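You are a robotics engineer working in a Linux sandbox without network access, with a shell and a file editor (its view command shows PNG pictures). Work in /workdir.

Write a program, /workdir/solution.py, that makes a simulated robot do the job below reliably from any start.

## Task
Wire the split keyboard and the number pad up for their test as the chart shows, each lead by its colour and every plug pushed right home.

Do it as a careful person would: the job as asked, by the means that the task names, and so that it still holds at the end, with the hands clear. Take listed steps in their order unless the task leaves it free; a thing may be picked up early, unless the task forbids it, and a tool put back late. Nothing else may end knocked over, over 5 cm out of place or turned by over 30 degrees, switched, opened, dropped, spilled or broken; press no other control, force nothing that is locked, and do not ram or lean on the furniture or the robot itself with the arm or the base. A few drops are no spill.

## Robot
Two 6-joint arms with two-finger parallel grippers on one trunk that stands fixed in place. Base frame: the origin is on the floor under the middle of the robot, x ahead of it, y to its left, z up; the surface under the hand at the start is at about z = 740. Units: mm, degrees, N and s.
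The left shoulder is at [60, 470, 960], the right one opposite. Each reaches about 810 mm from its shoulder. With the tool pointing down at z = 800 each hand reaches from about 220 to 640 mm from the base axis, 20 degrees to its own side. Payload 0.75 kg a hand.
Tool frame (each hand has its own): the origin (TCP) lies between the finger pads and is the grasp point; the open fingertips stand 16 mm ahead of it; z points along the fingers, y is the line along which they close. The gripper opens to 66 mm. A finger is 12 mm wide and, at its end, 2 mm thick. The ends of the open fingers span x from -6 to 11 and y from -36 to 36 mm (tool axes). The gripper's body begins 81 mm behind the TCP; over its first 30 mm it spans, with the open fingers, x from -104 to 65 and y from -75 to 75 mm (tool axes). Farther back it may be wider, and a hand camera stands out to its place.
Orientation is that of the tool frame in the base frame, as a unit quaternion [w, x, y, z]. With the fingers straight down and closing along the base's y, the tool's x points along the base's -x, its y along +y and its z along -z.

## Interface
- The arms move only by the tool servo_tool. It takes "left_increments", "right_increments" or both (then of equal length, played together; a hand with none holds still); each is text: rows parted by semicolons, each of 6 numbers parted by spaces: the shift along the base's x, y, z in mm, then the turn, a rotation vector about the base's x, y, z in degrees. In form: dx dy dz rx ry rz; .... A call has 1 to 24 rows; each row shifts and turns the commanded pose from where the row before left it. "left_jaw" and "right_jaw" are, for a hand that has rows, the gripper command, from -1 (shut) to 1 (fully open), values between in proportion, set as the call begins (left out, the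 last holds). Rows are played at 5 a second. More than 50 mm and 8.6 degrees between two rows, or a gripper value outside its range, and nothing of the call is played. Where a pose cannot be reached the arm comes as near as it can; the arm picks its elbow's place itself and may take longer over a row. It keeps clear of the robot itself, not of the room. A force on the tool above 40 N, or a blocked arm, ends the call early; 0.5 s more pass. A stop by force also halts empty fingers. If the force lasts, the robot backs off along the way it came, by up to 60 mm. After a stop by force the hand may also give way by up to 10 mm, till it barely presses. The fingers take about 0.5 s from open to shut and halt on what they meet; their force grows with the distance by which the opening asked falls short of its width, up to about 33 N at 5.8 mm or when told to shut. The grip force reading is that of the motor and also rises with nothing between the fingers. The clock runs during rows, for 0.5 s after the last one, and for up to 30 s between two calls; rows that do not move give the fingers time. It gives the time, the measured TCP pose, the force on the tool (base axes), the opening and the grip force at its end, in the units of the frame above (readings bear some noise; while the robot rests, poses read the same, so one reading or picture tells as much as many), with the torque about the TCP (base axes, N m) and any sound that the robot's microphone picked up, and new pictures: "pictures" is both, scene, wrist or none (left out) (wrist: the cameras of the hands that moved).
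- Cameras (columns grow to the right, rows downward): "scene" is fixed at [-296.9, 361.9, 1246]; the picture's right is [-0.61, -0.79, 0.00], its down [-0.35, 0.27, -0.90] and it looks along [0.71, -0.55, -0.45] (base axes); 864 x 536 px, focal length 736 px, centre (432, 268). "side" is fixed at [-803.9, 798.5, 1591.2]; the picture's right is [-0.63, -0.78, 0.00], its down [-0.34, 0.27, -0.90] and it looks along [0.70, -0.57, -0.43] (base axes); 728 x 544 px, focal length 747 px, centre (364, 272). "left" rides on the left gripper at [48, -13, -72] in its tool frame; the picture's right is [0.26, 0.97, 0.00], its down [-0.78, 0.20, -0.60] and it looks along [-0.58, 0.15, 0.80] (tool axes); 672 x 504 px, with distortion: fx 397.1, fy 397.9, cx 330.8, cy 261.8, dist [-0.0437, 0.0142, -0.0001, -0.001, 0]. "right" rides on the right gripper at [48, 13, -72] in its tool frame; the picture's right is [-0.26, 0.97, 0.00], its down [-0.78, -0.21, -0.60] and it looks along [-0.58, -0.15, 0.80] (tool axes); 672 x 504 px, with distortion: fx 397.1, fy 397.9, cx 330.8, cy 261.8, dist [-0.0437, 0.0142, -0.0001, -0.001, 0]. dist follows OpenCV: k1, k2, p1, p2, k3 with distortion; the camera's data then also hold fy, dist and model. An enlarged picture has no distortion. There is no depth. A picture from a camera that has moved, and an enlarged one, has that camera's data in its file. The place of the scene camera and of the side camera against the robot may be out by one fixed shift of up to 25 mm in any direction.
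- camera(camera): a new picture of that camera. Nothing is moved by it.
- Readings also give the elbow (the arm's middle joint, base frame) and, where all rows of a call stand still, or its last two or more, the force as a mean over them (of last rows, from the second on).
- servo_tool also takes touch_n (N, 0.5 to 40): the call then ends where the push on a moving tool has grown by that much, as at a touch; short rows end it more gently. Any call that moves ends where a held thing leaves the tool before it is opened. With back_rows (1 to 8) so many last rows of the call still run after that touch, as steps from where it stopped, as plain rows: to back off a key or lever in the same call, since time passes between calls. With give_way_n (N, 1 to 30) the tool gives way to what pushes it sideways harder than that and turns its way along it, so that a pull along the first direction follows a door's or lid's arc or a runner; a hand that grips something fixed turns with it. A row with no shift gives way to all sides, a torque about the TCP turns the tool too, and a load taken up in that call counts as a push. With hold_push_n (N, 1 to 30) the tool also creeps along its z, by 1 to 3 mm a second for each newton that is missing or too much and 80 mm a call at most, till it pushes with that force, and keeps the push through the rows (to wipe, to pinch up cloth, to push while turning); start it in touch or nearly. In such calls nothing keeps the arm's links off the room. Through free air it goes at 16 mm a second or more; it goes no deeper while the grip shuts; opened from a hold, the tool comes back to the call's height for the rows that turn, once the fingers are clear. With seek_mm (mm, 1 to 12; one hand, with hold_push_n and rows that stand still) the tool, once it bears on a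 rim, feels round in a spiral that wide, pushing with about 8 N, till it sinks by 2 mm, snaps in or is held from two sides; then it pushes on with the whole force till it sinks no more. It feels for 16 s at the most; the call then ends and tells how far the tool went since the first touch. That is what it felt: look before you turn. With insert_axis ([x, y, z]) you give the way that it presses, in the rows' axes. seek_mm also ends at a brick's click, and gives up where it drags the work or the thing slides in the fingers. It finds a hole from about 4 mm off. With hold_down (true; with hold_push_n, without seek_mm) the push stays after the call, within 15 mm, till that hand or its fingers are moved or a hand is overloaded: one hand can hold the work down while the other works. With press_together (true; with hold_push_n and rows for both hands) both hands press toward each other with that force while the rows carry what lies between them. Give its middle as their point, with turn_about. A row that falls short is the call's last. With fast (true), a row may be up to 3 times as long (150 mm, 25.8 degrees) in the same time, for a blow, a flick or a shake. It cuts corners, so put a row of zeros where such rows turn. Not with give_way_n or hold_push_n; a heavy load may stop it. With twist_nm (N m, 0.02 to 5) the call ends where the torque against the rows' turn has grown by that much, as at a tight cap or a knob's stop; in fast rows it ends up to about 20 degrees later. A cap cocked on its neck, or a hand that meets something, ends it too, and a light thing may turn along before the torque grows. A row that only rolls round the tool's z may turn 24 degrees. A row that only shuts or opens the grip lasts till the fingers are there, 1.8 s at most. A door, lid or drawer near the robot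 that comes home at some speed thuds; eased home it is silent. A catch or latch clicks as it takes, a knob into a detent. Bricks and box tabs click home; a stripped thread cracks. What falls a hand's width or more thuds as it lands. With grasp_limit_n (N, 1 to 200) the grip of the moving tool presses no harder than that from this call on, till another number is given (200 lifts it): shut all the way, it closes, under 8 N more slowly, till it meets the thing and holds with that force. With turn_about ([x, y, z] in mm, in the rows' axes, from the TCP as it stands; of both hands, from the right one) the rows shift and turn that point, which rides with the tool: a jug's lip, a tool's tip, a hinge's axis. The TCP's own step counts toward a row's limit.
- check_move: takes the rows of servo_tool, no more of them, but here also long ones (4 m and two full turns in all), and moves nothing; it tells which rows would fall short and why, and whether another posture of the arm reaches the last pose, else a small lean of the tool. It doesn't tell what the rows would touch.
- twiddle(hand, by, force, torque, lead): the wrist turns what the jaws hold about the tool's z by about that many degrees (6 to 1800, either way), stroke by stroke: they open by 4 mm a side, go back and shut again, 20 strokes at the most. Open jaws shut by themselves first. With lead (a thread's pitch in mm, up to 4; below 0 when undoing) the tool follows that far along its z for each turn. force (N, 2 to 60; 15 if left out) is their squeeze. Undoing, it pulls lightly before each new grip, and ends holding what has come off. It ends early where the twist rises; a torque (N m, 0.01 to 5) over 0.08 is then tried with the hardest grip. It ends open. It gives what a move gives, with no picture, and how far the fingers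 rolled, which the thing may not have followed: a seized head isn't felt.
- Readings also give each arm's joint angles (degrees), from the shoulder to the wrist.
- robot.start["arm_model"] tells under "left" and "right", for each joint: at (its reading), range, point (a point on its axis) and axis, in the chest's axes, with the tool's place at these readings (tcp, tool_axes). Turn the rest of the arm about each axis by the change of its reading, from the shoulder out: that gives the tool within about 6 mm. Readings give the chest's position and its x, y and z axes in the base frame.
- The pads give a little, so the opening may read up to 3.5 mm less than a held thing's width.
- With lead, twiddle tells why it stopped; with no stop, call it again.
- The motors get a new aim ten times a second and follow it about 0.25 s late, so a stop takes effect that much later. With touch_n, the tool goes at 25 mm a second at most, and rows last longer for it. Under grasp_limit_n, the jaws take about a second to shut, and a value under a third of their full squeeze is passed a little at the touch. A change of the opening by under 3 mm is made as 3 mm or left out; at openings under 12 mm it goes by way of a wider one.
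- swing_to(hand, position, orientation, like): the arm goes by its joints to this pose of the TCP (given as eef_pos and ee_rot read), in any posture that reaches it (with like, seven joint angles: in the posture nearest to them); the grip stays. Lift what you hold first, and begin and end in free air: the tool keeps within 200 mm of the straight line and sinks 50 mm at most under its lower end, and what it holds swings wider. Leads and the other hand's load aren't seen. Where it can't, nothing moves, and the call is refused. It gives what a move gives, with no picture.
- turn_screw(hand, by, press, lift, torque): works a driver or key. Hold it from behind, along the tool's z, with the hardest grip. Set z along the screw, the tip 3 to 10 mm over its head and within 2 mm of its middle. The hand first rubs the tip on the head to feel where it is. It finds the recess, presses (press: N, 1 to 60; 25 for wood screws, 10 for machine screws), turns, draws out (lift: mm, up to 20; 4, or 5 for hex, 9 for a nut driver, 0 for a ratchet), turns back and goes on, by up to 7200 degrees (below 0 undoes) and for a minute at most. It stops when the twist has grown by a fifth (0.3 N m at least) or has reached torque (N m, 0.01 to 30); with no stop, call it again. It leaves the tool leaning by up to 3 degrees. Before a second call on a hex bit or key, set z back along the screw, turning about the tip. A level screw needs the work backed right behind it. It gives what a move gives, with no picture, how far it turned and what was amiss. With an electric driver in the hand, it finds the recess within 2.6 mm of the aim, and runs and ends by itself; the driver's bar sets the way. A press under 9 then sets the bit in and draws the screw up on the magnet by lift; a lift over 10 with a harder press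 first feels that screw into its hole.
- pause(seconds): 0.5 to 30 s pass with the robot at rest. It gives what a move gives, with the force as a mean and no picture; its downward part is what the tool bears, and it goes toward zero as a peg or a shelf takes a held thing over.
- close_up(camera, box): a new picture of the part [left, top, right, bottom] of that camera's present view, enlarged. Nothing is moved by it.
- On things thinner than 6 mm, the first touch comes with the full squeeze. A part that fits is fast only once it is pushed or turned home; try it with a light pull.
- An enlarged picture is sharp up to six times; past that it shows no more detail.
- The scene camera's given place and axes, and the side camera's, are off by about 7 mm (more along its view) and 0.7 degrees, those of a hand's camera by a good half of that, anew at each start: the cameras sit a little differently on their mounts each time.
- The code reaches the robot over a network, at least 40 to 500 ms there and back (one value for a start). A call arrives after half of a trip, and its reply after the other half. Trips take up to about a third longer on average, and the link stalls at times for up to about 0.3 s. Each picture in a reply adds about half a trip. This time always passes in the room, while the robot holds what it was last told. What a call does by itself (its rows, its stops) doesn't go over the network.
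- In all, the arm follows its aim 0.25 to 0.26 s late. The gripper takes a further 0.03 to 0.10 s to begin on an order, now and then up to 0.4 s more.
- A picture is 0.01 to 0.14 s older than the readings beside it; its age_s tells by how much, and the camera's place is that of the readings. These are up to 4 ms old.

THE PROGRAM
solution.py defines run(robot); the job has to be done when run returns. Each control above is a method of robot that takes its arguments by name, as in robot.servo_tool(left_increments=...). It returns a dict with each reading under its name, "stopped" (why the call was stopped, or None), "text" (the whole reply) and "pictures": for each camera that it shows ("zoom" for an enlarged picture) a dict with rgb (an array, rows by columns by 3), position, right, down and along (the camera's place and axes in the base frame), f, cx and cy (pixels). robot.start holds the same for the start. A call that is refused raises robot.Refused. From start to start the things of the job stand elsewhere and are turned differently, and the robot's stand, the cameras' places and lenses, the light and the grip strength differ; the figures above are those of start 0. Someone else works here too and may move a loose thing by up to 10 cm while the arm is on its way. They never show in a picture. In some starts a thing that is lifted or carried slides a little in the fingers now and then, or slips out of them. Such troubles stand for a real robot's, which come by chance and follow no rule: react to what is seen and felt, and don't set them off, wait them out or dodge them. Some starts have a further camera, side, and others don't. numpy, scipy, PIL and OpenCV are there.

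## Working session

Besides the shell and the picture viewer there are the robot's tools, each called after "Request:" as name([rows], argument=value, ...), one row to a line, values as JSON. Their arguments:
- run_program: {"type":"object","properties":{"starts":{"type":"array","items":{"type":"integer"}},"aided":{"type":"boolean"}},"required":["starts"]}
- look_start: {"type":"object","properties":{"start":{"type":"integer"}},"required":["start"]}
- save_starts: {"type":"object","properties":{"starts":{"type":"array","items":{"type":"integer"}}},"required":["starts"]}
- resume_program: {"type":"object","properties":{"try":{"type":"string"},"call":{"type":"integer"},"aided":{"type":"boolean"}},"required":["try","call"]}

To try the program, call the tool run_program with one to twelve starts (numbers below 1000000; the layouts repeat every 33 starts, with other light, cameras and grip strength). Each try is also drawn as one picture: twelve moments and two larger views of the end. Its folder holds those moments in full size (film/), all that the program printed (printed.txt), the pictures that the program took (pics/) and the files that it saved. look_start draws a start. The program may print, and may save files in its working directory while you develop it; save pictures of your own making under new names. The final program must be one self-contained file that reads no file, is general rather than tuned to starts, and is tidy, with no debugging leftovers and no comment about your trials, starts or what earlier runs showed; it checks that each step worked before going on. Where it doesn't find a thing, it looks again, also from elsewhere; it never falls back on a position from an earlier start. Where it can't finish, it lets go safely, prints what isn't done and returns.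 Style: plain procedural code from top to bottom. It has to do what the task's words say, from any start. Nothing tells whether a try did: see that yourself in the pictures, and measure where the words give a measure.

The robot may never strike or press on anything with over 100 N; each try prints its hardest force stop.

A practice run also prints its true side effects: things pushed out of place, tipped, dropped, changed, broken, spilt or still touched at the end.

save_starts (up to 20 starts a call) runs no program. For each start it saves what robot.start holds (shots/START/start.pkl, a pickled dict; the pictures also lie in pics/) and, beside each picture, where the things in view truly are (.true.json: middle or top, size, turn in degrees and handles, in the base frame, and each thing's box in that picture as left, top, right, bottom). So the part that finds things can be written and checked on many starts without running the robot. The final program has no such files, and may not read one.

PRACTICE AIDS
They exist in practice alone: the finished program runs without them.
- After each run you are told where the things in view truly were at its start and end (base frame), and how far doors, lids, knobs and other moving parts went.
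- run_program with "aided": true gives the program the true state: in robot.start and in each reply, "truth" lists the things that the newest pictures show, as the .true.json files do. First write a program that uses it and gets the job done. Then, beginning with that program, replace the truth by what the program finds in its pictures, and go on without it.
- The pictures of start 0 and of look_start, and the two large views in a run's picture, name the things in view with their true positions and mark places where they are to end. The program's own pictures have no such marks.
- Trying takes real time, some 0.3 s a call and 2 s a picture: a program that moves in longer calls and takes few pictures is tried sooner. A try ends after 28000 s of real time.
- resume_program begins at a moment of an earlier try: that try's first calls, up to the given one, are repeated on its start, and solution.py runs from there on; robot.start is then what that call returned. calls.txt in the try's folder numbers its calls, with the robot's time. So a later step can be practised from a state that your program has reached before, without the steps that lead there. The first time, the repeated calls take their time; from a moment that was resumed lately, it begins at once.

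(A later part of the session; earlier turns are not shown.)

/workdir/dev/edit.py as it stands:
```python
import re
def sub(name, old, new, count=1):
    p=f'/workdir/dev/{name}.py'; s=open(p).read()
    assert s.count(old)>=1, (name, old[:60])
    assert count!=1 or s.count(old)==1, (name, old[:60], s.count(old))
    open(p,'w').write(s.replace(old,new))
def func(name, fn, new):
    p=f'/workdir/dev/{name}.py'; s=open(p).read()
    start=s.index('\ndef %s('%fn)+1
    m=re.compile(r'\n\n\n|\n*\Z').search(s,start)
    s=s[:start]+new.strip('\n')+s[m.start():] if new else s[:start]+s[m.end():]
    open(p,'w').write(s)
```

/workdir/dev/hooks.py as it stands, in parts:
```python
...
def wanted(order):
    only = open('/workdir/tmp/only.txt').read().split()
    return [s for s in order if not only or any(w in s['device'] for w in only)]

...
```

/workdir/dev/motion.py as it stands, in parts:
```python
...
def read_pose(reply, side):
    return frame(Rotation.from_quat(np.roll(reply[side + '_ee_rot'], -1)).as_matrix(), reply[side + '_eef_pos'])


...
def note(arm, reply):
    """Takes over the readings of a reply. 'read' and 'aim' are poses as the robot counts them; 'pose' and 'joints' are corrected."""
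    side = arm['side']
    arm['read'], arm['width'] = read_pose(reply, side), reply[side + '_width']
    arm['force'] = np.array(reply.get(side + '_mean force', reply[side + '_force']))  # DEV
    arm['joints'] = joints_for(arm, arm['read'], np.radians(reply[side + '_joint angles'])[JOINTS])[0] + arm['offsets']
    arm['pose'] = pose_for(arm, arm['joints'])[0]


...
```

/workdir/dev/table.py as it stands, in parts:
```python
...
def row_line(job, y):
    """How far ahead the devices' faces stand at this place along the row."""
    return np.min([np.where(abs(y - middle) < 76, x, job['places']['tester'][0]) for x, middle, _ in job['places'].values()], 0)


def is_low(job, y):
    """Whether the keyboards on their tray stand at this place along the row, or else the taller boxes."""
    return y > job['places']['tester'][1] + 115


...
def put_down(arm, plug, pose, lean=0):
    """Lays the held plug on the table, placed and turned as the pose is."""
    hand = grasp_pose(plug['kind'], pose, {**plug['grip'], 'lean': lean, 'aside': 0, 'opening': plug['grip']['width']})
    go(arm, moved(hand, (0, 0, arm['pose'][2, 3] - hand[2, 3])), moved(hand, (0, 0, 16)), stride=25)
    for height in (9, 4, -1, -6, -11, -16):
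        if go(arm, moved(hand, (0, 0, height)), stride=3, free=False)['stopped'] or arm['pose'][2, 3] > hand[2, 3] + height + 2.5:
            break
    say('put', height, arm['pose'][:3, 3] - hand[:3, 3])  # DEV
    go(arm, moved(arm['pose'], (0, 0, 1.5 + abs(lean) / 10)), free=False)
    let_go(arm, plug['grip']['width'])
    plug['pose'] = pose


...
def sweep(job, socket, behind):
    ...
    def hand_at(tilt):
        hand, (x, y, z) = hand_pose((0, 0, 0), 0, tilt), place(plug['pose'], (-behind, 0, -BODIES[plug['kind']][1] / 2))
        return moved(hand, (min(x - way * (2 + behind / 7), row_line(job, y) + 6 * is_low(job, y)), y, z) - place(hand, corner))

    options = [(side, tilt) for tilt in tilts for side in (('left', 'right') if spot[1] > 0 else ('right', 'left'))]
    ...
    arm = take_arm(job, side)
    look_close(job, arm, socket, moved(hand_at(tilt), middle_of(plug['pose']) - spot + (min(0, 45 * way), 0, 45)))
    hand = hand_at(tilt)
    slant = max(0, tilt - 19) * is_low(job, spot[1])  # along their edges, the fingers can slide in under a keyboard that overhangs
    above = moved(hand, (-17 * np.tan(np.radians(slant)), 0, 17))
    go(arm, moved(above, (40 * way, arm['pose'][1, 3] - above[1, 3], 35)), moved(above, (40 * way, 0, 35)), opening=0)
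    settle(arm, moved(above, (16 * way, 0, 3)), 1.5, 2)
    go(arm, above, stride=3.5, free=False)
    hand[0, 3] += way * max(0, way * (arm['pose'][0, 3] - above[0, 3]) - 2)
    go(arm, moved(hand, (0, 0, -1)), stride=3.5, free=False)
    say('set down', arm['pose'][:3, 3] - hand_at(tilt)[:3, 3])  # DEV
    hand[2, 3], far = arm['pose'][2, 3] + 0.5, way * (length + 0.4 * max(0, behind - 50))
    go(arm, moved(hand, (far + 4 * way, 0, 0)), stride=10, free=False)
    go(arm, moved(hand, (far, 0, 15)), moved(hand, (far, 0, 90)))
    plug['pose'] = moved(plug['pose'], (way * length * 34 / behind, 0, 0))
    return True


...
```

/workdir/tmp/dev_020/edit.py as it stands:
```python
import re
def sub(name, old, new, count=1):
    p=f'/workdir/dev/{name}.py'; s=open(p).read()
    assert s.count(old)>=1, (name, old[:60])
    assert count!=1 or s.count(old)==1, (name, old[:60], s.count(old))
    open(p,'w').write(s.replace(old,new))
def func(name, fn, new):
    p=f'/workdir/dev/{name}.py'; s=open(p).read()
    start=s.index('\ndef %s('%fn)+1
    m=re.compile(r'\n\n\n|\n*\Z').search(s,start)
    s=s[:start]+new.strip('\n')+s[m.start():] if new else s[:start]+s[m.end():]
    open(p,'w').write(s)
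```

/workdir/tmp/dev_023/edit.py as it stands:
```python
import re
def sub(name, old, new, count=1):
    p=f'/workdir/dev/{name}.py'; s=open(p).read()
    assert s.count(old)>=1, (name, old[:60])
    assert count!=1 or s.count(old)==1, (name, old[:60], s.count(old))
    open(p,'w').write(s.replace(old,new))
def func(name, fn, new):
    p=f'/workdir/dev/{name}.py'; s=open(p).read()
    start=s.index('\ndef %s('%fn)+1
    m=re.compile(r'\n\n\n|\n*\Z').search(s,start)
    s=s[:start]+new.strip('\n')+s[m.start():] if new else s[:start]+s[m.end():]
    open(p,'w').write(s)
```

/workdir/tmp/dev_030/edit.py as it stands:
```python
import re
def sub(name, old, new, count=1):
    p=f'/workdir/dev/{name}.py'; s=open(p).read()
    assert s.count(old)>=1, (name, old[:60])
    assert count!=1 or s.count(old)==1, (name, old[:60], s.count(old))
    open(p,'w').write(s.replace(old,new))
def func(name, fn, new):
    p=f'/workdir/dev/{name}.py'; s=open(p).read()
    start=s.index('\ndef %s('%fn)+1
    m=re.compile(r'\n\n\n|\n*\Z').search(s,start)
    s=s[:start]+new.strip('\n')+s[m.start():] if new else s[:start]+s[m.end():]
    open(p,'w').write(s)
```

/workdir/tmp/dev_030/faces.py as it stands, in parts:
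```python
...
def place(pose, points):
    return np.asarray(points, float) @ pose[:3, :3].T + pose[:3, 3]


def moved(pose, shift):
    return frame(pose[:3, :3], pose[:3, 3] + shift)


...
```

```bash
cd /workdir; python dev/view.py 032_47:146,147,151,161 2 640; cat dev/fingers.py | head -40
```

```text
from plugs import *  # DEV

# ---------------------------------------------------------------- the fingers, in the tool frame

TOE, HEEL = np.array([-2.1, 0, 15.7]), np.array([7.6, 0, 16])  # the corners of a fingertip, far from the camera and near it
PINCH = np.array([2.75, 0, 11.5])  # where the axis of a held plug passes between the fingertips
FINGER = np.array([TOE, HEEL, (-2.1, 2.1, 15.7), (7.6, 2.1, 16), (-9, 1.9, -4), (11.9, 10.2, -4), (-9, 10, -4),
                   (-19.5, 4.8, -34), (-19.5, 23, -34), (16, 3.4, -24), (16.2, 18.3, -24),
                   (-28, 7, -58), (-28, 36, -58), (20, 7, -50), (22, 36, -58)])  # y counts from its pad


def both_fingers(points, width):
    return [(points + (0, width / 2, 0)) * (1, side, 1) for side in (1, -1)]


def fit_mount(view, width):
    """The camera's true place on the hand, from the outline of the fingertips in a view given in the tool frame, and a quality."""
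    near, far = both_fingers(FINGER[[[4, 0], [0, 1], [3, 5]]], width)
    lines = np.vstack([near, far[:, ::-1]])
    points = (lines[:, :1] + np.diff(lines, axis=1) * np.linspace(0.1, 0.9, 12)[:, None]).reshape(-1, 3)
    along = np.diff(pixels(view, lines), axis=1)[:, 0]
    outs = np.repeat(along[:, ::-1] * [1, -1] / norm(along, axis=1)[:, None], 12, 0)
    local = place(inverse(view['pose']), points)
    shifts = np.mgrid[-11:11.1:0.8, -11:11.1:0.8, -18:18.1:2].reshape(3, -1).T
    spots = pixels(view, place(view['pose'], local + shifts[:, None]))
    light = np.log(view['soft'].mean(2) + 8)
    contrast = np.clip(sample(light, spots + 3 * outs) - sample(light, spots - 3 * outs), -0.2, 0.2).mean(1)
    step = np.r_[shifts[contrast.argmax()], 0, 0, 0]

    def seen(step):
        return pixels(view, place(view['pose'] @ nudge(step), local))

    def misses(step):
        return (((seen(step) - edges) * outs).sum(1) * sharp * 4 / reach)[:, None]

    for reach in (6, 4, 3):
        edges, sharp, _ = find_edges(view, 'black', seen(step), outs, np.zeros(len(outs), bool), reach)
        step = solve(misses, step, np.r_[4, 4, 6, np.radians([0.3] * 3)], 2)
    return view['pose'] @ inverse(nudge(step)), np.mean(sharp * (abs(misses(step)[:, 0]) < 1))
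```

View /workdir/tmp/m.png

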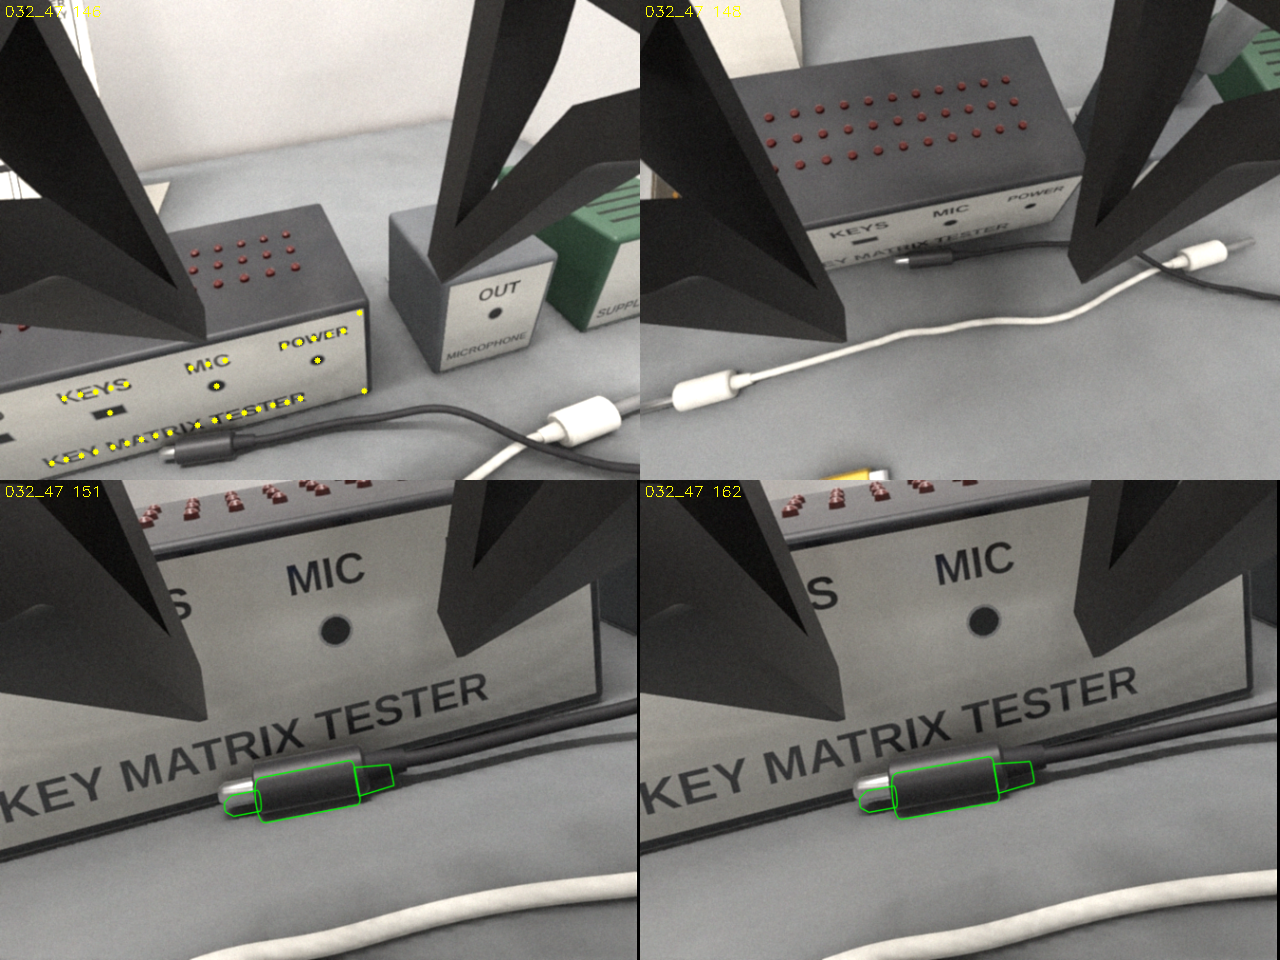

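```bash
cd /workdir; grep -n "CHECKPOINT" runs/032_start35/out.txt | sed -n 9,12p; sed -n 985,1040p runs/032_start35/out.txt | cut -c1-170; sed -n 965,986p runs/032_start37/out.txt | cut -c1-170
```

```text
874:CHECKPOINT 619 red right half
932:CHECKPOINT 659 red left half
1046:CHECKPOINT 739 black supply
1053:CHECKPOINT 743 black tester
    #700 l 5 at [410.4   82.76 790.38] aim [ 8.03 -5.15  8.47] F [  6. -10.  -5.] w 9.50  t1016/1012
held [-12.66  -0.03  17.35  -0.29  18.25  -0.06] 0.90
face [-0.    0.09 -0.01 -0.    0.    0.  ] 1 1 m 0.00 T[520.0, 76.0, 786.0]/93.0/0
    #703 l 6 at [427.41  89.12 796.34] aim [14.89 -4.89 11.52] F [-1.  1. -4.] w 9.50  t1018/1017
    #704 l 6 at [425.55  93.16 792.46] aim [ 5.29 -1.86 -5.35] F [1. 1. 3.] w 9.50  t1020/1019
    #705 l 5 at [426.78  89.94 794.31] aim [ 9.95 -7.89  7.92] F [-3.  4. -3.] w 9.50  t1022/1020
ready [0.  0.  0.4] [-1.7  -1.14  1.  ]
    #706 l 6 at [429.02  91.61 793.62] aim [12.86 -1.54 -1.15] F [-7.  6.  2.] w 9.50  t1024/1022
feel 0 [0.56 0.57 0.32] [-6.7  6.2  2.3]
    #707 l 2 at [430.97  91.91 794.54] aim [17.42  0.58  0.89] F [-8.  8.  2.] w 9.50  t1025/1023
feel 1 [2.57 0.78 1.36] [-7.6  8.   1.9]
    #708 l 4 at [436.05  92.38 794.42] aim [25.01  5.57  1.12] F [-15.  10.   4.] w 9.50  t1027/1025
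push 5 (0, 0, 0) [7.61 1.24 1.11] False [-14.6   9.6   4. ] 
    #709 l 2 at [437.6   91.68 793.71] aim [27.93  6.59  2.  ] F [-18.  13.   6.] w 9.50  t1028/1026
push 5 (0, 0, 0) [9.06 0.67 0.19] False [-17.7  12.8   6.4] 
    #710 l 5 at [438.12  92.03 793.19] aim [37.43 17.17 10.24] F [-6. -8.  1.] w 9.50  t1030/1028
push 12 (0, 0, 0) [ 9.64  0.9  -0.19] False [-5.5 -7.9  1.4] 
    #711 l 6 at [443.99  97.31 793.46] aim [51.5  22.59 14.08] F [-21.   4.   1.] w 9.50  t1032/1030
push 19 (0, 0, 0) [15.67  6.22  0.28] False [-20.6   3.8   1. ] 
    #712 l 6 at [446.35  98.03 793.23] aim [66.92 33.15 17.3 ] F [-34.  12.   4.] w 9.50  t1033/1032
push 26 (0, 0, 0) [18.    6.96 -0.08] False [-33.6  12.    3.8] 
    #713 l 2 at [447.35  97.68 793.24] aim [68.23 34.07 19.42] F [-33.  13.   2.] w 9.50  t1034/1033
push 26 (0, 0, 2) [18.97  6.6  -0.13] False [-32.8  13.2   2.1] 
    #714 l 2 at [451.38  97.84 792.73] aim [65.7  33.02 16.24] F [-33.  13.   6.] w 9.70  t1036/1034
push 26 (0, 0, -2) [23.01  6.81 -0.58] False [-32.8  13.4   6.5] 
    #715 l 3 at [452.9   98.12 792.85] aim [69.28 37.34 18.31] F [-36.  12.   3.] w 9.50  t1037/1035
push 26 (0, 2, 0) [24.55  6.76 -0.47] False [-36.4  12.4   3. ] 
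    #716 l 2 at [456.38  97.95 792.82] aim [5.22 5.45 1.58] F [ 2. -3.  1.] w 9.50  stopped in row 2 (left hand): the force on the tool passed its limit at 40 N (the read
push 26 (0, -2, 0) [28.02  6.71 -0.51] False [ 1.8 -3.   0.7] STOPPED
TRY small jack left half left 20 home False [28.02  6.71 -0.51]
true T[523.0, 78.0, 786.0]/90.0/0 T[458.0, 179.0, 780.0]/-87.0/90 [455.0, 111.0, 780.0]/-90.0/91
    #718 l 2 at [456.67  97.75 792.84] aim [ 9.96 -2.05  3.6 ] F [-14.  14.   3.] w 9.50  t1040/1038
    #719 l 2 at [455.88  94.36 793.  ] aim [10.75  1.34  3.45] F [-11.  12.   3.] w 22.30  t1041/1039
    #720 l 6 at [443.22  90.75 864.62] aim [-0.38  4.23 10.75] F [ 7. -8. -4.] w 22.60  t1043/1041
    #721 l 2 at [409.48  89.29 871.38] aim [2.77 4.56 9.04] F [  7. -10.  -2.] w 65.80  t1044/1041
again left half LINK [ 4.28  4.65  0.77  0.25  0.02 -3.19] 5 8 T[523.0, 78.0, 786.0]/90.0/0
gap small jack [-4.77  0.15 -0.02  0.03 -1.44 -1.14] 0.84 [(0.83, array([-4.9,  0.1,  0.1])), (0.83, array([-4.9,  0.1,  0.1])), (0.83, array([-4.8,  0.1,  0. ]))]
OUT 4.79 0.60
    #724 l 3 at [446.67  94.39 813.15] aim [ 6.82  4.07 -0.25] F [-8.  8.  2.] w 23.50  t1046/1043
    #725 l 2 at [442.28  97.38 811.71] aim [2.5  3.54 9.85] F [  9. -10.  -4.] w 23.50  t1047/1044
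    #726 l 8 at [440.97  98.76 789.08] aim [ 1.69  5.66 -4.64] F [ 1. -1.  3.] w 23.50  t1050/1045
    #727 l 6 at [444.91  95.2  796.71] aim [ 6.79 -0.62 13.73] F [-1.  2. -6.] w 23.50  t1052/1046
    #728 l 4 at [444.77  97.36 797.09] aim [ 6.93 -2.78 13.36] F [ 0. -0. -1.] w 9.70  t1053/1047
held [-8.45  0.48 19.06  0.93 18.34  1.68] 0.82
    #730 l 7 at [446.39  99.06 796.49] aim [22.23 11.05  1.98] F [-18.  12.   5.] w 9.70  t1056/1051
push 5 (0, 0, 0) [ 8.11  1.98 -0.9 ] False [-17.7  12.1   5.2] 
    #731 l 5 at [447.18  99.04 796.59] aim [31.23 18.37 14.67] F [-9. -2.  0.] w 9.50  t1058/1052
push 12 (0, 0, 0) [ 8.89  2.19 -0.83] False [-9.1 -2.3  0.1] 
    #732 l 6 at [451.37  99.73 797.38] aim [42.12 31.07 19.18] F [-12.  -6.  -3.] w 9.50  heard: snap t1060/1054
push 19 (0, 0, 0) [13.29  2.84  0.37] True [-11.5  -5.7  -2.6] 
    #733 l 4 at [451.8   99.45 797.15] aim [47.27 32.46 11.11] F [-29.  12.   5.] w 9.50  t1061/1056
push 19 (0, 0, 0) [13.63  2.66 -0.05] True [-29.3  12.2   5. ] 
PUSH AGAIN 4.79 True True
    #734 l 3 at [451.69  99.1  797.17] aim [4.48 4.01 4.02] F [ 4. -4. -0.] w 9.50  t1062/1057
    #735 l 2 at [451.69  99.1  797.17] aim [4.48 4.01 4.02] F [ 3. -4. -2.] w 22.60  t1064/1057
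    #736 l 6 at [430.94  97.4  874.35] aim [1.68 8.39 7.29] F [ 8. -9. -2.] w 22.60  t1065/1058
    #699 l 3 at [485.6   60.31 794.86] aim [  5.42 -10.29  12.6 ] F [ 6. -7. -4.] w 9.70  t1185/1093
    #700 l 4 at [486.03  59.66 794.97] aim [  1.07 -15.46   1.25] F [-6.  8.  2.] w 9.70  t1186/1095
ready [0.  0.  1.4] [-3.22  1.69  0.47]
    #701 l 5 at [488.65  57.16 795.5 ] aim [ 7.4  -9.55  1.6 ] F [-5.  4.  3.] w 9.70  t1188/1097
feel 0 [-0.45 -0.76  1.18] [-5.   4.4  3.2]
    #702 l 2 at [491.14  59.48 795.4 ] aim [16.27 -2.98 16.84] F [  2. -10.  -7.] w 9.70  t1190/1098
feel 1 [1.96 1.59 1.03] [ 2.3 -9.8 -6.8]
    #703 l 5 at [498.15  60.98 794.95] aim [17.74 -2.54  4.25] F [-16.  11.   2.] w 9.70  t1192/1100
push 5 (0, 0, 0) [8.94 3.51 0.6 ] False [-16.   11.    2.2] 
    #704 l 3 at [499.88  60.7  794.35] aim [21.16 -2.24  5.12] F [-19.  14.   7.] w 9.70  t1193/1101
push 5 (0, 0, 0) [10.57  3.46 -0.26] False [-19.2  14.5   7. ] 
    #705 l 5 at [500.76  60.87 793.65] aim [31.81  9.73 11.64] F [-10.  -1.   6.] w 9.70  t1195/1103
push 12 (0, 0, 0) [11.49  3.51 -0.84] False [-10.4  -1.3   5.8] 
    #706 l 7 at [502.43  62.39 794.03] aim [50.74 22.51 17.29] F [-26.  11.   4.] w 9.70  t1198/1105
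push 19 (0, 0, 0) [13.12  5.07 -0.46] False [-25.9  10.7   3.8] 
    #707 l 6 at [507.08  63.19 794.62] aim [62.85 36.52 20.92] F [-36.  15.   3.] w 9.70  heard: snap t1200/1107
push 26 (0, 0, 0) [17.84  6.01  0.31] True [-36.5  14.9   3.4] 
    #708 l 2 at [508.91  61.56 794.23] aim [-2.91 -5.46 -0.73] F [ 7. -9.  1.] w 9.70  stopped in row 2 (left hand): the force on the tool passed its limit at 40 N (the r
push 26 (0, 0, 0) [19.68  4.38 -0.15] True [ 6.9 -9.   0.7] STOPPED
TRY small jack left half left 30 home True [19.68  4.38 -0.15]
    #709 l 2 at [508.89  61.42 794.57] aim [  3.86 -12.82   7.54] F [-14.  15.  -1.] w 9.70  t1202/1110
    #710 l 2 at [510.5   57.04 798.39] aim [ 2.24 -8.44  3.71] F [-9.  9.  0.] w 22.50  t1204/1111
```

```bash
cd /workdir; sed -n 362,392p runs/032_start36/out.txt | cut -c1-190; grep -n -B22 -A6 "PUSH AGAIN" runs/032_start60/out.txt | cut -c1-170 | grep -v "gap\|again "
```

```text
    #265 r 7 at [ 424.09 -394.5   869.82] aim [-2.93 -3.14 -5.53] F [-1.  2.  2.] w 65.70  t454/459
again microphone OUT [-0.04  0.13 -0.03 -0.01  0.06 -0.  ] 17 17 
OUT None 0
    #268 r 6 at [ 373.93 -413.26  885.33] aim [-1.29 -0.81 -2.74] F [-7.  0. -1.] w 65.70  t458/462
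down on white [ 380.66 -413.36  748.93] 130 [(0.81, array([11, 26], dtype=int32)), (0.38, array([  59, -109], dtype=int32)), (0.3, array([ 7, 42], dtype=int32))]
   fit white large jack [ 390.75 -386.59  750.61] -82.03 roll 1.89 0.72 [0.63, 0.61, 0.52]
PLUG white large jack [ 390.75 -386.59  750.61] -82.03 roll 1.89 microphone room 83.12 T[466.0, -254.0, 780.0]/-90.0/90 [388.0, -398.0, 748.0]/-172.0/90
MOVE to [ 326.94 -484.24  750.61    0.      0.    -82.03] 0
PICK right {'behind': 17.0, 'tilt': 5.0, 'lean': 0.0, 'turned': 0.0, 'width': 14.8, 'opening': 24.3, 'aside': -1.8, 'squeeze': 6.0}
    #271 r 18 at [ 387.64 -372.38  794.36] aim [-4.79 -1.54 -8.96] F [ 2. -1.  4.] w 44.60  t464/488
   fit white large jack [ 391.24 -388.01  750.49] -81.73 roll 0.68 0.74 [0.74, 0.66, 0.66]
    #273 r 2 at [ 388.86 -387.31  775.26] aim [-4.61 -2.25 -7.79] F [2. 1. 3.] w 24.50  t467/497
    #274 r 7 at [ 389.68 -387.68  765.42] aim [ -1.93   0.47 -16.16] F [-15.  -5.  30.] w 22.90  t469/499
down [-1.21  0.24 -5.66  0.33 -0.01 -0.04]
    #275 r 2 at [ 389.37 -387.08  766.61] aim [ 0.9  -0.76 -1.48] F [-1.  0. -2.] w 24.80  t471/501
    #276 r 4 at [ 389.65 -387.26  767.7 ] aim [ 0.62 -0.58 -2.57] F [-3. -1.  0.] w 12.10  t473/503
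gripped 12.10 True [-13.32   1.61  18.78   1.27   6.41  -0.21]
    #277 r 5 at [ 388.49 -387.32  796.46] aim [-4.29 -2.78 -0.86] F [-2. -1.  1.] w 0.00  stopped in row 3 (right hand): the held thing left the tool; the commanded pose is now the measured 
    #278 r 18 at [ 389.01 -386.72  881.15] aim [-7.93 -1.71 -3.36] F [1. 1. 3.] w 66.00  t479/506
down on white [ 391.24 -388.01  750.49] 130 [(0.89, array([1, 0], dtype=int32)), (0.36, array([87, 74], dtype=int32))]
   fit white large jack [ 392.55 -386.25  751.01] -81.73 roll -0.67 0.69 [0.6, 0.52, 0.43]
PLUG white large jack [ 392.55 -386.25  751.01] -81.73 roll -0.67 microphone room 81.32 T[466.0, -254.0, 780.0]/-90.0/90 [390.0, -398.0, 747.0]/-171.0/90
MOVE to [ 327.01 -484.23  751.01    0.      0.    -81.73] 0
PICK right {'behind': 39.0, 'tilt': 5.0, 'lean': 0.0, 'turned': 0.0, 'width': 5.5, 'opening': 15.0, 'aside': -1.8, 'squeeze': 5.8}
    #281 r 18 at [ 388.19 -364.6   793.06] aim [-7.77 -1.05 -5.04] F [ 2. -1.  4.] w 45.00  t486/511
   fit white large jack [ 393.08 -387.51  750.67] -81.74 roll -0.15 0.79 [0.79, 0.71, 0.7]
    #283 r 2 at [ 387.25 -363.21  776.65] aim [-7.05 -3.63 -4.99] F [1. 1. 3.] w 14.90  t488/513
    #284 r 2 at [ 387.34 -363.69  776.35] aim [-2.88 -3.66  2.35] F [ 5.  2. -4.] w 14.90  t490/514
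    #285 r 9 at [ 388.09 -363.49  760.44] aim [-6.31 -5.62 -8.79] F [-3.  0. 17.] w 14.30  t493/517
down [ 1.15  0.27 -0.69 -0.15  0.19 -0.26]
    #286 r 2 at [ 387.39 -363.4   761.52] aim [-1.42 -0.77  2.  ] F [-3. -2. -1.] w 14.90  t494/518
922-    #650 r 3 at [ 455.89 -170.17  814.71] aim [ 2.74  9.49 -4.02] F [-6. -6.  3.] w 28.90  t942/981
923-    #651 r 2 at [ 455.82 -166.3   815.47] aim [-3.67  9.65 -3.78] F [4. 2. 1.] w 28.90  t943/982
924-    #652 r 6 at [ 452.27 -167.95  790.66] aim [ 0.42  6.59 -4.51] F [-4. -1.  3.] w 28.90  t945/982
925-    #653 r 5 at [ 455.59 -165.26  794.72] aim [4.31 9.22 8.02] F [ 3.  4. -5.] w 28.90  t947/983
926-    #654 r 4 at [ 455.23 -166.98  794.86] aim [ 4.67 10.94  7.88] F [ 1.  1. -1.] w 15.10  t949/985
927-held [-13.75  -0.53  17.3   -0.53  19.69  -1.38] 0.73
928-    #656 r 4 at [ 456.03 -167.44  794.76] aim [13.04  3.55 11.03] F [-1.  4. -0.] w 14.80  t951/988
929-push 5 (0, 0, 0) [10.11 -0.41 -0.53] False [-1.4  3.8 -0.1] 
930-    #657 r 5 at [ 456.89 -167.89  794.62] aim [25.56 -4.5  11.74] F [-17.  -4.  -0.] w 14.80  t953/989
931-push 12 (0, 0, 0) [10.93 -0.68 -0.74] False [-17.4  -3.8  -0.2] 
932-    #658 r 4 at [ 457.2  -167.92  794.42] aim [ 36.53 -12.66  14.13] F [-27.  -8.  -1.] w 14.80  t954/990
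933-push 19 (0, 0, 0) [11.22 -0.91 -0.99] False [-27.4  -8.4  -0.7] 
934-    #659 r 5 at [ 457.41 -168.02  794.43] aim [ 50.29 -20.59  24.79] F [-29.  -4.   1.] w 14.80  t956/992
935-push 26 (0, 0, 0) [11.43 -0.9  -0.99] False [-29.4  -4.2   1.4] 
936-    #660 r 3 at [ 457.41 -168.02  794.43] aim [ 50.61 -20.63  30.46] F [-27.  -1.  -3.] w 14.80  t957/993
937-push 26 (0, 0, 2) [11.43 -0.9  -0.99] False [-26.6  -1.2  -2.7] 
938-    #661 r 5 at [ 457.61 -167.8   794.44] aim [ 48.62 -22.34  14.93] F [-35.  -9.   7.] w 14.80  t959/994
939-push 26 (0, 0, -2) [11.66 -0.95 -0.92] False [-34.6  -8.7   7. ] 
940-    #662 r 2 at [ 457.54 -167.83  794.55] aim [ 47.16 -18.43  16.77] F [-38. -12.   4.] w 14.80  t960/995
941-push 26 (0, 2, 0) [11.56 -0.75 -0.86] False [-38.1 -11.6   4.1] 
942-    #663 r 4 at [ 457.68 -167.9   794.42] aim [ 49.12 -25.77  25.61] F [-18.   9.   0.] w 14.80  t962/996
943-push 26 (0, -2, 0) [11.73 -0.7  -0.95] False [-18.2   8.6   0.5] 
944:PUSH AGAIN 0.90 True False
945-    #664 r 3 at [ 456.9  -167.59  794.63] aim [1.76 8.99 1.06] F [-2. -1.  3.] w 14.80  t963/997
946-    #665 r 2 at [ 457.13 -167.37  794.86] aim [1.53 8.77 0.83] F [-2. -2. -0.] w 27.80  t964/998
947-    #666 r 6 at [ 440.27 -168.88  868.22] aim [-5.77 10.33  5.93] F [ 8.  7. -3.] w 27.80  t966/999
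948-    #667 r 2 at [ 424.51 -167.03  874.05] aim [-5.96  9.31  4.62] F [ 8.  6. -3.] w 65.80  t968/1000
```

```bash
cd /workdir/dev; cat > /tmp/e3.py <<'EOF'
from edit import *
sub('table',"""        return moved(hand, (min(x - way * (2 + behind / 7), row_line(job, y) + 6 * is_low(job, y)), y, z) - place(hand, corner))
""","""        return moved(hand, (min(x - way * (2 + behind / 7), row_line(job, y) + (6 if is_low(job, y) else -7)), y, z) - place(hand, corner))
""")
sub('table',"""    hand[0, 3] += way * max(0, way * (arm['pose'][0, 3] - above[0, 3]) - 2)
    go(arm, moved(hand, (0, 0, -1)), stride=3.5, free=False)
    say('set down', arm['pose'][:3, 3] - hand_at(tilt)[:3, 3])  # DEV
    hand[2, 3], far = arm['pose'][2, 3] + 0.5, way * (length + 0.4 * max(0, behind - 50))
""","""    short = (arm['pose'][0, 3] - above[0, 3], 0, 0)
    if way * short[0] > 2:  # the fingers touch a device, and would stick to it on their way down
        hand = moved(hand, short)
        go(arm, moved(above, short), free=False)
    go(arm, moved(hand, (0, 0, -1)), stride=3.5, free=False)
    say('set down', arm['pose'][:3, 3] - hand_at(tilt)[:3, 3])  # DEV
    high, far = arm['pose'][2, 3] - hand[2, 3], way * (length + 0.4 * max(0, behind - 50))
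    hand[2, 3] += high + np.interp(high, (2, 6), (0.5, -1.5))  # a cord that they have landed on is dragged along
""")
sub('table',"""    for height in (9, 4, -1, -6, -11, -16):
        if go(arm, moved(hand, (0, 0, height)), stride=3, free=False)['stopped'] or arm['pose'][2, 3] > hand[2, 3] + height + 2.5:
            break
""","""    for height in range(8, -17, -4):
        stopped = go(arm, moved(hand, (0, 0, height)), stride=3, free=False)['stopped']
        if stopped or arm['pose'][2, 3] > hand[2, 3] + height + 2.5 or arm['force'][2] > 12:
            break
""")
sub('motion',"""    arm['read'], arm['width'] = read_pose(reply, side), reply[side + '_width']
    arm['force'] = np.array(reply.get(side + '_mean force', reply[side + '_force']))  # DEV
""","""    arm['read'], arm['width'], arm['force'] = read_pose(reply, side), reply[side + '_width'], np.array(reply[side + '_force'])
""")
EOF
PYTHONPATH=. python /tmp/e3.py; cd ..; ls runs/032_start47/cp* | head -3; ls runs/032_start47/cp* | sed -n 2p > tmp/resume.txt; echo "supply tester" > tmp/only.txt; grep -n "mean force" dev/*.py | head -3; grep -A14 "^PUSH AGAIN" runs/032_start60/out.txt | grep "^OUT\|^gap" | cut -c1-200; grep -B8 "^OUT 0.9" runs/032_start60/out.txt | cut -c1-220
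```

```text
runs/032_start47/cp_0143_black_tester.pkl
runs/032_start47/cp_0268_black_supply.pkl
runs/032_start47/cp_0329_white_microphone.pkl
dev/lib.py:30:        print(tag,h,T0[:3,3],'err',e,'F',r.get(h+'_mean force',r[h+'_force']),'w',r[h+'_width'],r['stopped'] or '','t',r['time'],'real %.1f'%(time.time()-t),*extra,flush=True)
dev/t13.py:6:    F=np.r_[np.array(r[h+'_mean force'])/1000,r[h+'_ft_torque']]
dev/t13.py:13:    F=np.r_[np.array(r[h+'_mean force'])/1000,r[h+'_ft_torque']]
gap wide usb [ 1.48 -0.1  -1.21 -1.6  -0.19 -0.38] 0.78 [(0.78, array([ 1.3, -0.1, -1. ])), (0.78, array([ 1.5, -0.1, -1.2])), (0.69, array([-0.6, -0.4, -4.5]))]
OUT -0.46 0.60
gap narrow usb [ 0.49 -0.19 -0.31 -0.31 -1.87 -1.93] 0.87 [(0.87, array([ 0.3, -0.2, -0.1])), (0.87, array([ 0.5, -0.2, -0.3])), (0.75, array([-0.7, -0.3, -2.5]))]
OUT -0.22 0.54
again microphone OUT [-0.05  0.29  0.24  0.01 -0.01  0.  ] 13 17 
gap large jack [-0.14  0.23  0.61  0.53  0.87 -0.38] 0.69 [(0.68, array([0.1, 0.2, 0.4])), (0.68, array([0. , 0.2, 0.5])), (0.68, array([-0. ,  0.2,  0.5]))]
OUT -0.37 0.49
RESULT white microphone True
CHECKPOINT 646 yellow tester
    #647 r 9 at [ 423.94 -166.01  872.02] aim [-4.02  8.34 -8.07] F [-2. -1.  2.] w 65.80  t940/978
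again tester PAD [-0.1  -0.31  0.06 -0.04 -0.04 -0.06] 29 42 
gap wide usb [-0.2  -0.42 -0.81 -0.09  0.26  1.91] 0.76 [(0.76, array([-0.4, -0.4, -0.6])), (0.76, array([-0.2, -0.4, -0.8])), (0.64, array([-2.3, -1.1, -4. ]))]
OUT 0.90 0.41
```

```bash
cd /workdir; echo /workdir/runs/032_start47/cp_0143_black_tester.pkl > tmp/resume.txt; echo "supply" > tmp/only.txt; cat > /tmp/e4.py <<'EOF'
from edit import *
sub('hooks',"any(w in s['device'] for w in only)]","any(w in s['device'] or w == s['colour'] for w in only)]")
EOF
cd dev; PYTHONPATH=. python /tmp/e4.py; echo black > ../tmp/only.txt
```

```text
(no output)
```

Request:
resume_program(try="032_start47", call=143, aided=true)

```text
start 47: the program ran to its end; ended at 429 s after 187 calls; force stops 4, the hardest at 51 N; side effects: none; picture: runs/033_start47/film.png
truly, at the start (base frame, mm): red test lead middle [413.0, 147.0, 743.0]; red small jack plug middle [428.0, 300.0, 745.0], turned -5.0 degrees; red small jack plug middle [400.0, -7.0, 745.0], turned 175.0 degrees; blue test lead middle [246.0, -19.0, 742.0]; blue narrow usb plug middle [250.0, 222.0, 744.0], turned -1.0 degrees; blue wide usb plug middle [242.0, -260.0, 745.0], turned 179.0 degrees; yellow test lead middle [356.0, -3.0, 743.0]; yellow narrow usb plug middle [363.0, 163.0, 744.0], turned -2.0 degrees; yellow wide usb plug middle [349.0, -169.0, 745.0], turned 178.0 degrees; white test lead middle [416.0, -262.0, 743.0]; white large jack plug middle [416.0, -95.0, 747.0], turned 1.0 degrees; white large jack plug middle [422.0, -428.0, 747.0], turned -178.0 degrees; black test lead middle [411.0, -406.0, 748.0]; black power plug middle [462.0, -241.0, 746.0], turned -7.0 degrees; black power plug middle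 [365.0, -574.0, 746.0], turned 177.0 degrees; left keyboard half middle [511.0, 73.0, 786.0], turned 94.0 degrees
truly, at the end (base frame, mm): red test lead middle [413.0, 147.0, 743.0]; red small jack plug middle [428.0, 300.0, 745.0], turned -5.0 degrees; red small jack plug middle [400.0, -7.0, 745.0], turned 175.0 degrees; blue test lead middle [246.0, -19.0, 742.0]; blue narrow usb plug middle [250.0, 222.0, 744.0], turned -1.0 degrees; blue wide usb plug middle [242.0, -260.0, 745.0], turned 179.0 degrees; yellow test lead middle [356.0, -3.0, 743.0]; yellow narrow usb plug middle [363.0, 163.0, 744.0], turned -2.0 degrees; yellow wide usb plug middle [349.0, -169.0, 745.0], turned 178.0 degrees; white test lead middle [354.0, -261.0, 746.0]; white large jack plug middle [402.0, -106.0, 748.0], turned 154.0 degrees; white large jack plug middle [375.0, -422.0, 748.0], turned 24.0 degrees; black test lead middle [373.0, -396.0, 769.0]; black power plug middle [455.0, -302.0, 780.0], turned 89.0 degrees; black power plug middle [456.0, -497.0, 780.0], turned 91.0 degrees; right keyboard half middle [523.0, 220.0, 786.0], turned 90.0 degrees
Not done: the white lead is not in the MIC socket of the tester.
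Not done: the white lead is not in the OUT socket of the microphone.
Not done: the yellow lead is not in the USB socket of the number pad.
Not done: the yellow lead is not in the PAD socket of the tester.
Not done: the blue lead is not in the USB socket of the left half.
Not done: the blue lead is not in the KEYS socket of the tester.
Not done: the red lead is not in the LINK socket of the right half.
Not done: the red lead is not in the LINK socket of the left half.
```

```bash
cd /workdir; : > tmp/only.txt; grep -v "^down on\|fit black" runs/033_start47/out.txt | cut -c1-175 | sed -n 1,75p
```

```text
RESUMED /workdir/runs/032_start47/cp_0143_black_tester.pkl
CHECKPOINT 143 black tester
    #144 r 9 at [ 422.34 -298.54  872.14] aim [ 2.39  1.35 -1.42] F [0. 0. 4.] w 66.00  t183/79
again tester POWER [ 0.29  0.25 -0.12  0.12  0.22 -0.4 ] 35 35 
OUT None 0
    #147 r 6 at [ 413.4  -238.62  884.37] aim [ 7.21 -0.91  0.96] F [-9. -4.  1.] w 66.00  t186/82
PLUG black power [ 458.64 -237.64  743.96] 83.05 roll -10.43 tester room 7.46 T[462.0, -241.0, 746.0]/-7.0/90 [365.0, -574.0, 746.0]/177.0/90
SWEEP right 40 -1 behind 34 room 10.01 length 35.99
    #151 r 9 at [ 414.87 -239.26  801.8 ] aim [-0.65  5.02 -2.81] F [2. 0. 4.] w 45.10  t191/89
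    #153 r 3 at [ 413.8  -253.58  793.93] aim [2.47 4.39 4.35] F [ 4.  6. -4.] w 0.00  t192/90
    #154 r 2 at [ 437.66 -253.55  763.34] aim [6.75 6.13 0.81] F [-4. -3.  4.] w 0.00  t194/91
    #155 r 6 at [ 453.57 -255.77  761.66] aim [ 7.82  6.88 -0.11] F [-12.  -7.   8.] w 0.00  t196/92
    #156 r 7 at [ 453.49 -256.82  761.2 ] aim [1.01 3.22 1.1 ] F [-5. -4.  3.] w 0.00  stopped in row 5 (right hand): the force on the tool passed its limit at 51 N (the readi
set down [-1.15 -1.91 17.95]
    #157 r 5 at [ 419.44 -252.78  759.07] aim [-2.65  4.03  4.71] F [ 5.  4. -6.] w 0.00  t199/96
    #158 r 4 at [ 421.93 -251.5   849.48] aim [ 3.91  4.56 10.75] F [-0. -0. -4.] w 0.00  t200/97
    #159 r 9 at [ 414.21 -234.82  884.71] aim [ 4.27 -4.96  0.6 ] F [-8. -4. -0.] w 65.80  t202/98
PLUG black power [ 454.49 -236.73  746.67] 90.94 roll 6.07 tester room 11.61 T[459.0, -240.0, 746.0]/1.0/90 [365.0, -574.0, 746.0]/176.0/90
SWEEP right 40 -1 behind 48 room 10.97 length 35.03
    #162 r 8 at [ 411.65 -237.37  804.17] aim [-4.35  0.5  -3.14] F [1. 1. 3.] w 44.90  t206/102
    #164 r 3 at [ 413.64 -267.86  795.13] aim [-0.53 -0.56  3.93] F [ 4.  4. -5.] w 0.00  t208/104
    #165 r 2 at [ 439.93 -267.27  765.23] aim [ 1.58  0.71 -0.82] F [-5. -2.  4.] w 0.00  t209/104
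    #166 r 6 at [ 453.8  -268.3   760.94] aim [ 2.89  0.17 -0.03] F [-5. -3.  4.] w 0.00  t211/106
    #167 r 6 at [ 454.37 -268.47  757.52] aim [0.93 3.17 0.98] F [-3. -2.  3.] w 0.00  stopped in row 6 (right hand): the force on the tool passed its limit at 51 N (the readi
set down [-0.27  0.23 13.45]
    #168 r 6 at [ 416.47 -272.95  757.28] aim [-2.98  5.93  2.18] F [ 5.  3. -4.] w 0.00  t214/110
    #169 r 4 at [ 417.38 -269.29  846.77] aim [4.6  4.63 8.41] F [-1. -1. -6.] w 0.00  t216/111
    #170 r 9 at [ 414.69 -235.73  882.08] aim [ 4.79 -4.31  1.06] F [-9. -5. -1.] w 65.60  t218/112
PLUG black power [ 457.57 -236.58  747.  ] 88.30 roll 7.13 tester room 8.53 T[462.0, -240.0, 746.0]/-2.0/90 [367.0, -574.0, 746.0]/175.0/90
SWEEP right 32 -1 behind 62 room 10.09 length 35.91
    #173 r 8 at [ 415.29 -236.1   805.3 ] aim [-2.64  2.02 -2.89] F [1. 1. 3.] w 44.70  t222/116
    #175 r 4 at [ 416.65 -282.89  811.33] aim [ 1.48 -0.47  4.  ] F [ 6.  6. -4.] w 0.00  t224/118
    #176 r 3 at [ 441.8  -283.35  778.87] aim [3.78 1.33 0.64] F [-6. -3.  2.] w 0.00  t225/119
    #177 r 6 at [ 456.2  -283.35  775.68] aim [4.99 1.05 1.53] F [-7. -4.  3.] w 0.00  t227/120
    #178 r 7 at [ 455.28 -283.64  762.15] aim [1.62 2.64 1.45] F [-5. -3.  4.] w 0.00  stopped in row 6 (right hand): the force on the tool passed its limit at 40 N (the readi
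set down [-1.79 -0.19  2.98]
    #179 r 6 at [ 412.94 -282.73  769.25] aim [-0.84  1.55 -3.57] F [ 6.  4. -4.] w 0.00  t230/123
    #180 r 4 at [ 417.09 -280.08  860.1 ] aim [ 4.07 -0.49  1.58] F [ 0.  2. -5.] w 0.00  t232/123
    #181 r 8 at [ 412.1  -236.33  883.7 ] aim [ 5.14 -6.37 -7.3 ] F [-9. -4. -0.] w 66.00  t234/124
PLUG black power [ 456.94 -232.79  742.44] 81.58 roll -4.15 tester room 9.16 T[460.0, -236.0, 746.0]/-8.0/90 [364.0, -574.0, 746.0]/174.0/90
SWEEP right 32 -1 behind 90 room 20.57 length 25.43
    #184 r 8 at [ 426.89 -232.18  800.47] aim [ -3.44   0.19 -10.11] F [2. 1. 3.] w 45.10  t238/129
    #186 r 4 at [ 416.53 -308.04  808.81] aim [ 0.5  -2.82 -2.87] F [ 7.  3. -4.] w 0.00  t240/131
    #187 r 2 at [ 439.87 -308.67  777.45] aim [ 4.29 -1.14 -6.15] F [-5. -2.  5.] w 0.00  t241/131
    #188 r 6 at [ 456.53 -308.97  775.47] aim [ 4.55 -0.81 -6.1 ] F [-10.  -4.   6.] w 0.00  t243/132
    #189 r 7 at [ 455.68 -308.74  764.12] aim [1.42 2.54 1.28] F [-5. -2.  4.] w 0.00  stopped in row 5 (right hand): the force on the tool passed its limit at 41 N (the readi
set down [-1.38 -0.54  5.74]
    #190 r 6 at [ 413.76 -310.85  765.37] aim [-1.8  3.  -5.7] F [ 6.  3. -5.] w 0.00  t246/134
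    #191 r 4 at [ 415.89 -308.74  855.62] aim [ 4.75  1.03 -0.32] F [-0. -0. -5.] w 0.00  t248/135
    #192 r 8 at [ 413.88 -232.86  882.48] aim [ 3.91 -4.57 -7.25] F [-9. -5. -0.] w 66.00  t250/136
PLUG black power [ 451.74 -231.62  747.15] 80.64 roll 5.36 tester room 14.36 T[456.0, -235.0, 746.0]/171.0/90 [360.0, -574.0, 746.0]/-6.0/90
SWEEP right 40 -1 behind 34 room 17.55 length 28.45
    #195 r 9 at [ 412.25 -231.18  806.62] aim [ -4.77   1.56 -11.75] F [2. 2. 3.] w 45.10  t254/140
    #197 r 3 at [ 389.21 -249.25  822.22] aim [-0.88  0.37 -4.51] F [ 4.  6. -4.] w 0.00  t256/142
    #198 r 2 at [ 413.66 -249.45  790.03] aim [ 1.27  2.03 -8.01] F [-5. -3.  4.] w 0.00  t257/142
    #199 r 6 at [ 428.21 -250.23  788.26] aim [ 2.91  2.   -7.98] F [-5. -3.  3.] w 0.00  t259/143
    #200 r 6 at [ 429.21 -249.59  771.67] aim [ 1.91  2.7  -8.81] F [-4. -4.  4.] w 0.00  t261/144
set down [-0.72  0.01  0.3 ]
    #201 r 5 at [ 397.94 -250.1   772.25] aim [-3.03  4.28 -4.24] F [ 4.  4. -5.] w 0.00  t262/145
    #202 r 4 at [ 400.56 -248.02  862.87] aim [2.29 1.9  0.37] F [-0. -1. -6.] w 0.00  t264/146
    #203 r 9 at [ 393.35 -229.98  882.65] aim [ 4.6  -4.96 -7.84] F [-8. -4. -1.] w 65.60  t266/147
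PLUG black power [ 451.42 -231.57  747.8 ] 82.32 roll -9.97 tester room 14.68 T[456.0, -235.0, 746.0]/171.0/90 [360.0, -574.0, 746.0]/-6.0/90
SWEEP right 40 -1 behind 48 room 18.78 length 27.22
    #206 r 9 at [ 416.01 -231.76  806.2 ] aim [ -4.7    2.52 -10.59] F [ 1. -0.  3.] w 44.70  t269/150
    #208 r 3 at [ 413.42 -262.3   810.07] aim [-0.42  0.02 -5.03] F [ 4.  5. -4.] w 0.00  t271/151
    #209 r 3 at [ 438.77 -263.37  777.65] aim [ 1.26  2.16 -8.63] F [-4. -2.  4.] w 0.00  t272/152
    #210 r 6 at [ 453.96 -263.17  773.96] aim [ 1.34  1.12 -7.99] F [-6. -3.  2.] w 0.00  t274/153
    #211 r 7 at [ 454.72 -263.74  758.75] aim [ -0.47   5.96 -10.04] F [-11.  -4.  13.] w 0.00  t276/154
set down [ 0.61 -0.51  1.27]
    #212 r 5 at [ 422.81 -263.5   757.75] aim [-2.59  4.89 -3.26] F [ 4.  3. -5.] w 0.00  t277/156
    #213 r 4 at [ 426.34 -262.53  848.08] aim [1.52 4.44 1.17] F [ 0. -0. -5.] w 0.00  t279/158
    #214 r 11 at [ 411.98 -228.27  883.33] aim [ 3.8 -4.5 -6.8] F [-9. -5.  0.] w 65.60  t282/159
PLUG black power [ 423.02 -230.47  749.03] 73.20 roll -3.90 tester room 43.08 T[427.0, -234.0, 746.0]/-17.0/90 [340.0, -575.0, 746.0]/-16.0/90
MOVE to [ 344.05 -212.94  749.03    0.      0.     73.2 ] 0
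PICK right {'behind': 47.0, 'tilt': 30.0, 'lean': 0.0, 'turned': 0.0, 'width': 5.5, 'opening': 18.5, 'aside': 0.0, 'squeeze': 0.0}
```

```bash
cd /workdir; cat > /tmp/q.py <<'EOF'
import re,glob,numpy as np,collections
H={'power':11.86,'large jack':14.83,'small jack':10.87,'narrow usb':8.9,'wide usb':9.9}
rows=collections.defaultdict(list)
for f in sorted(glob.glob('/workdir/runs/03[023]_*/out.txt')):
    state=None
    for l in open(f):
        if l.startswith(('PICK','SWEEP')): state=l.split()[0]; fit=None; side=l.split()[1]
        m=re.match(r'\s+fit (\w+) ([a-z ]+) \[([^\]]+)\] \S+ roll \S+ (\S+)',l)
        if m and state and float(m[4])>0.48 and m[2] in H: fit=(m[1],np.array(m[3].split(),float)[2]-740-H[m[2]]/2,float(m[4]))
        if state and l.startswith('down ['):
            d=np.array(l[6:].split(']')[0].split(),float)[2]
        if state and fit and l.startswith('gripped'):
            rows[(fit[0],'True' in l)].append((fit[1],d,fit[2],f.split('/')[-2])); state=None
        if state=='SWEEP' and l.startswith('set down'):
            print(f.split('/')[-2],fit and (fit[0],round(fit[1],1),fit[2]),l.strip()); state=None
for k,v in sorted(rows.items()):
    z=np.array([x[0] for x in v]); d=np.array([x[1] for x in v])
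    print(k,len(v),'dz pct',np.percentile(z,[0,5,50,95,100]).round(1),'contact dz',np.percentile(z-d,[0,5,50,95,100]).round(1), [(round(x[0]),round(x[1]),x[2],x[3][2:]) for x in v if abs(x[0]-1)>6.5])
EOF
python /tmp/q.py
```

```text
030_start18 ('red', np.float64(-1.3), 0.79) set down [ 2.1  -2.26  3.41]
030_start25 ('black', np.float64(0.3), 0.84) set down [ 0.61 -0.77  0.74]
030_start5 ('blue', np.float64(0.4), 0.86) set down [ 1.92 -0.6  -0.15]
032_start34 ('red', np.float64(2.7), 0.82) set down [-11.21 -11.26   2.58]
032_start36 ('red', np.float64(1.5), 0.83) set down [-1.27 -4.85  5.19]
032_start37 ('black', np.float64(-2.2), 0.63) set down [-2.07 -0.55  0.89]
032_start39 ('red', np.float64(2.8), 0.82) set down [ 0.65 -2.59  3.03]
032_start47 ('black', np.float64(-13.3), 0.51) set down [-7.12  2.48 19.18]
032_start47 ('black', np.float64(-12.9), 0.51) set down [-7.13  0.93 16.45]
032_start47 None set down [-4.33 -1.6  16.34]
032_start47 None set down [-4.51  0.34 14.1 ]
032_start47 ('black', np.float64(-13.1), 0.53) set down [-7.39 -1.64 18.37]
032_start47 ('black', np.float64(-14.3), 0.52) set down [-7.29  0.6  18.74]
032_start50 None set down [ 2.32 -0.08  1.1 ]
032_start63 ('blue', np.float64(-0.3), 0.95) set down [1.06 1.53 3.53]
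033_start47 ('black', np.float64(-13.6), 0.54) set down [-1.15 -1.91 17.95]
033_start47 ('black', np.float64(-13.6), 0.55) set down [-0.27  0.23 13.45]
033_start47 ('black', np.float64(-2.2), 0.58) set down [-1.79 -0.19  2.98]
033_start47 None set down [-1.38 -0.54  5.74]
033_start47 ('black', np.float64(14.0), 0.53) set down [-0.72  0.01  0.3 ]
033_start47 ('black', np.float64(-1.1), 0.61) set down [ 0.61 -0.51  1.27]
('black', False) 2 dz pct [-2.2 -2.  -0.3  1.3  1.5] contact dz [-0.1 -0.1  0.7  1.4  1.5] []
('black', True) 78 dz pct [-2.6 -2.  -0.   3.1  7.2] contact dz [-2.  -1.5  0.4  3.   4.9] []
('blue', False) 1 dz pct [2.8 2.8 2.8 2.8 2.8] contact dz [3.1 3.1 3.1 3.1 3.1] []
('blue', True) 76 dz pct [-3.5 -2.6 -0.2  3.2  4.9] contact dz [-2.5 -1.4  0.4  3.6  6.2] []
('red', True) 66 dz pct [-2.6 -1.9  0.4  3.3  3.5] contact dz [-2.6 -1.9  0.1  2.8  3.7] []
('white', True) 78 dz pct [-0.4 -0.3  2.1  5.1  6.1] contact dz [-2.  -1.5  0.7  4.2  8.7] []
('yellow', False) 3 dz pct [-2.1 -1.7  1.8  2.7  2.8] contact dz [2.7 2.9 4.4 5.7 5.8] []
('yellow', True) 65 dz pct [-4.  -2.8  0.4  4.7  5.6] contact dz [-2.9 -1.8  0.9  6.8  7.3] []
```

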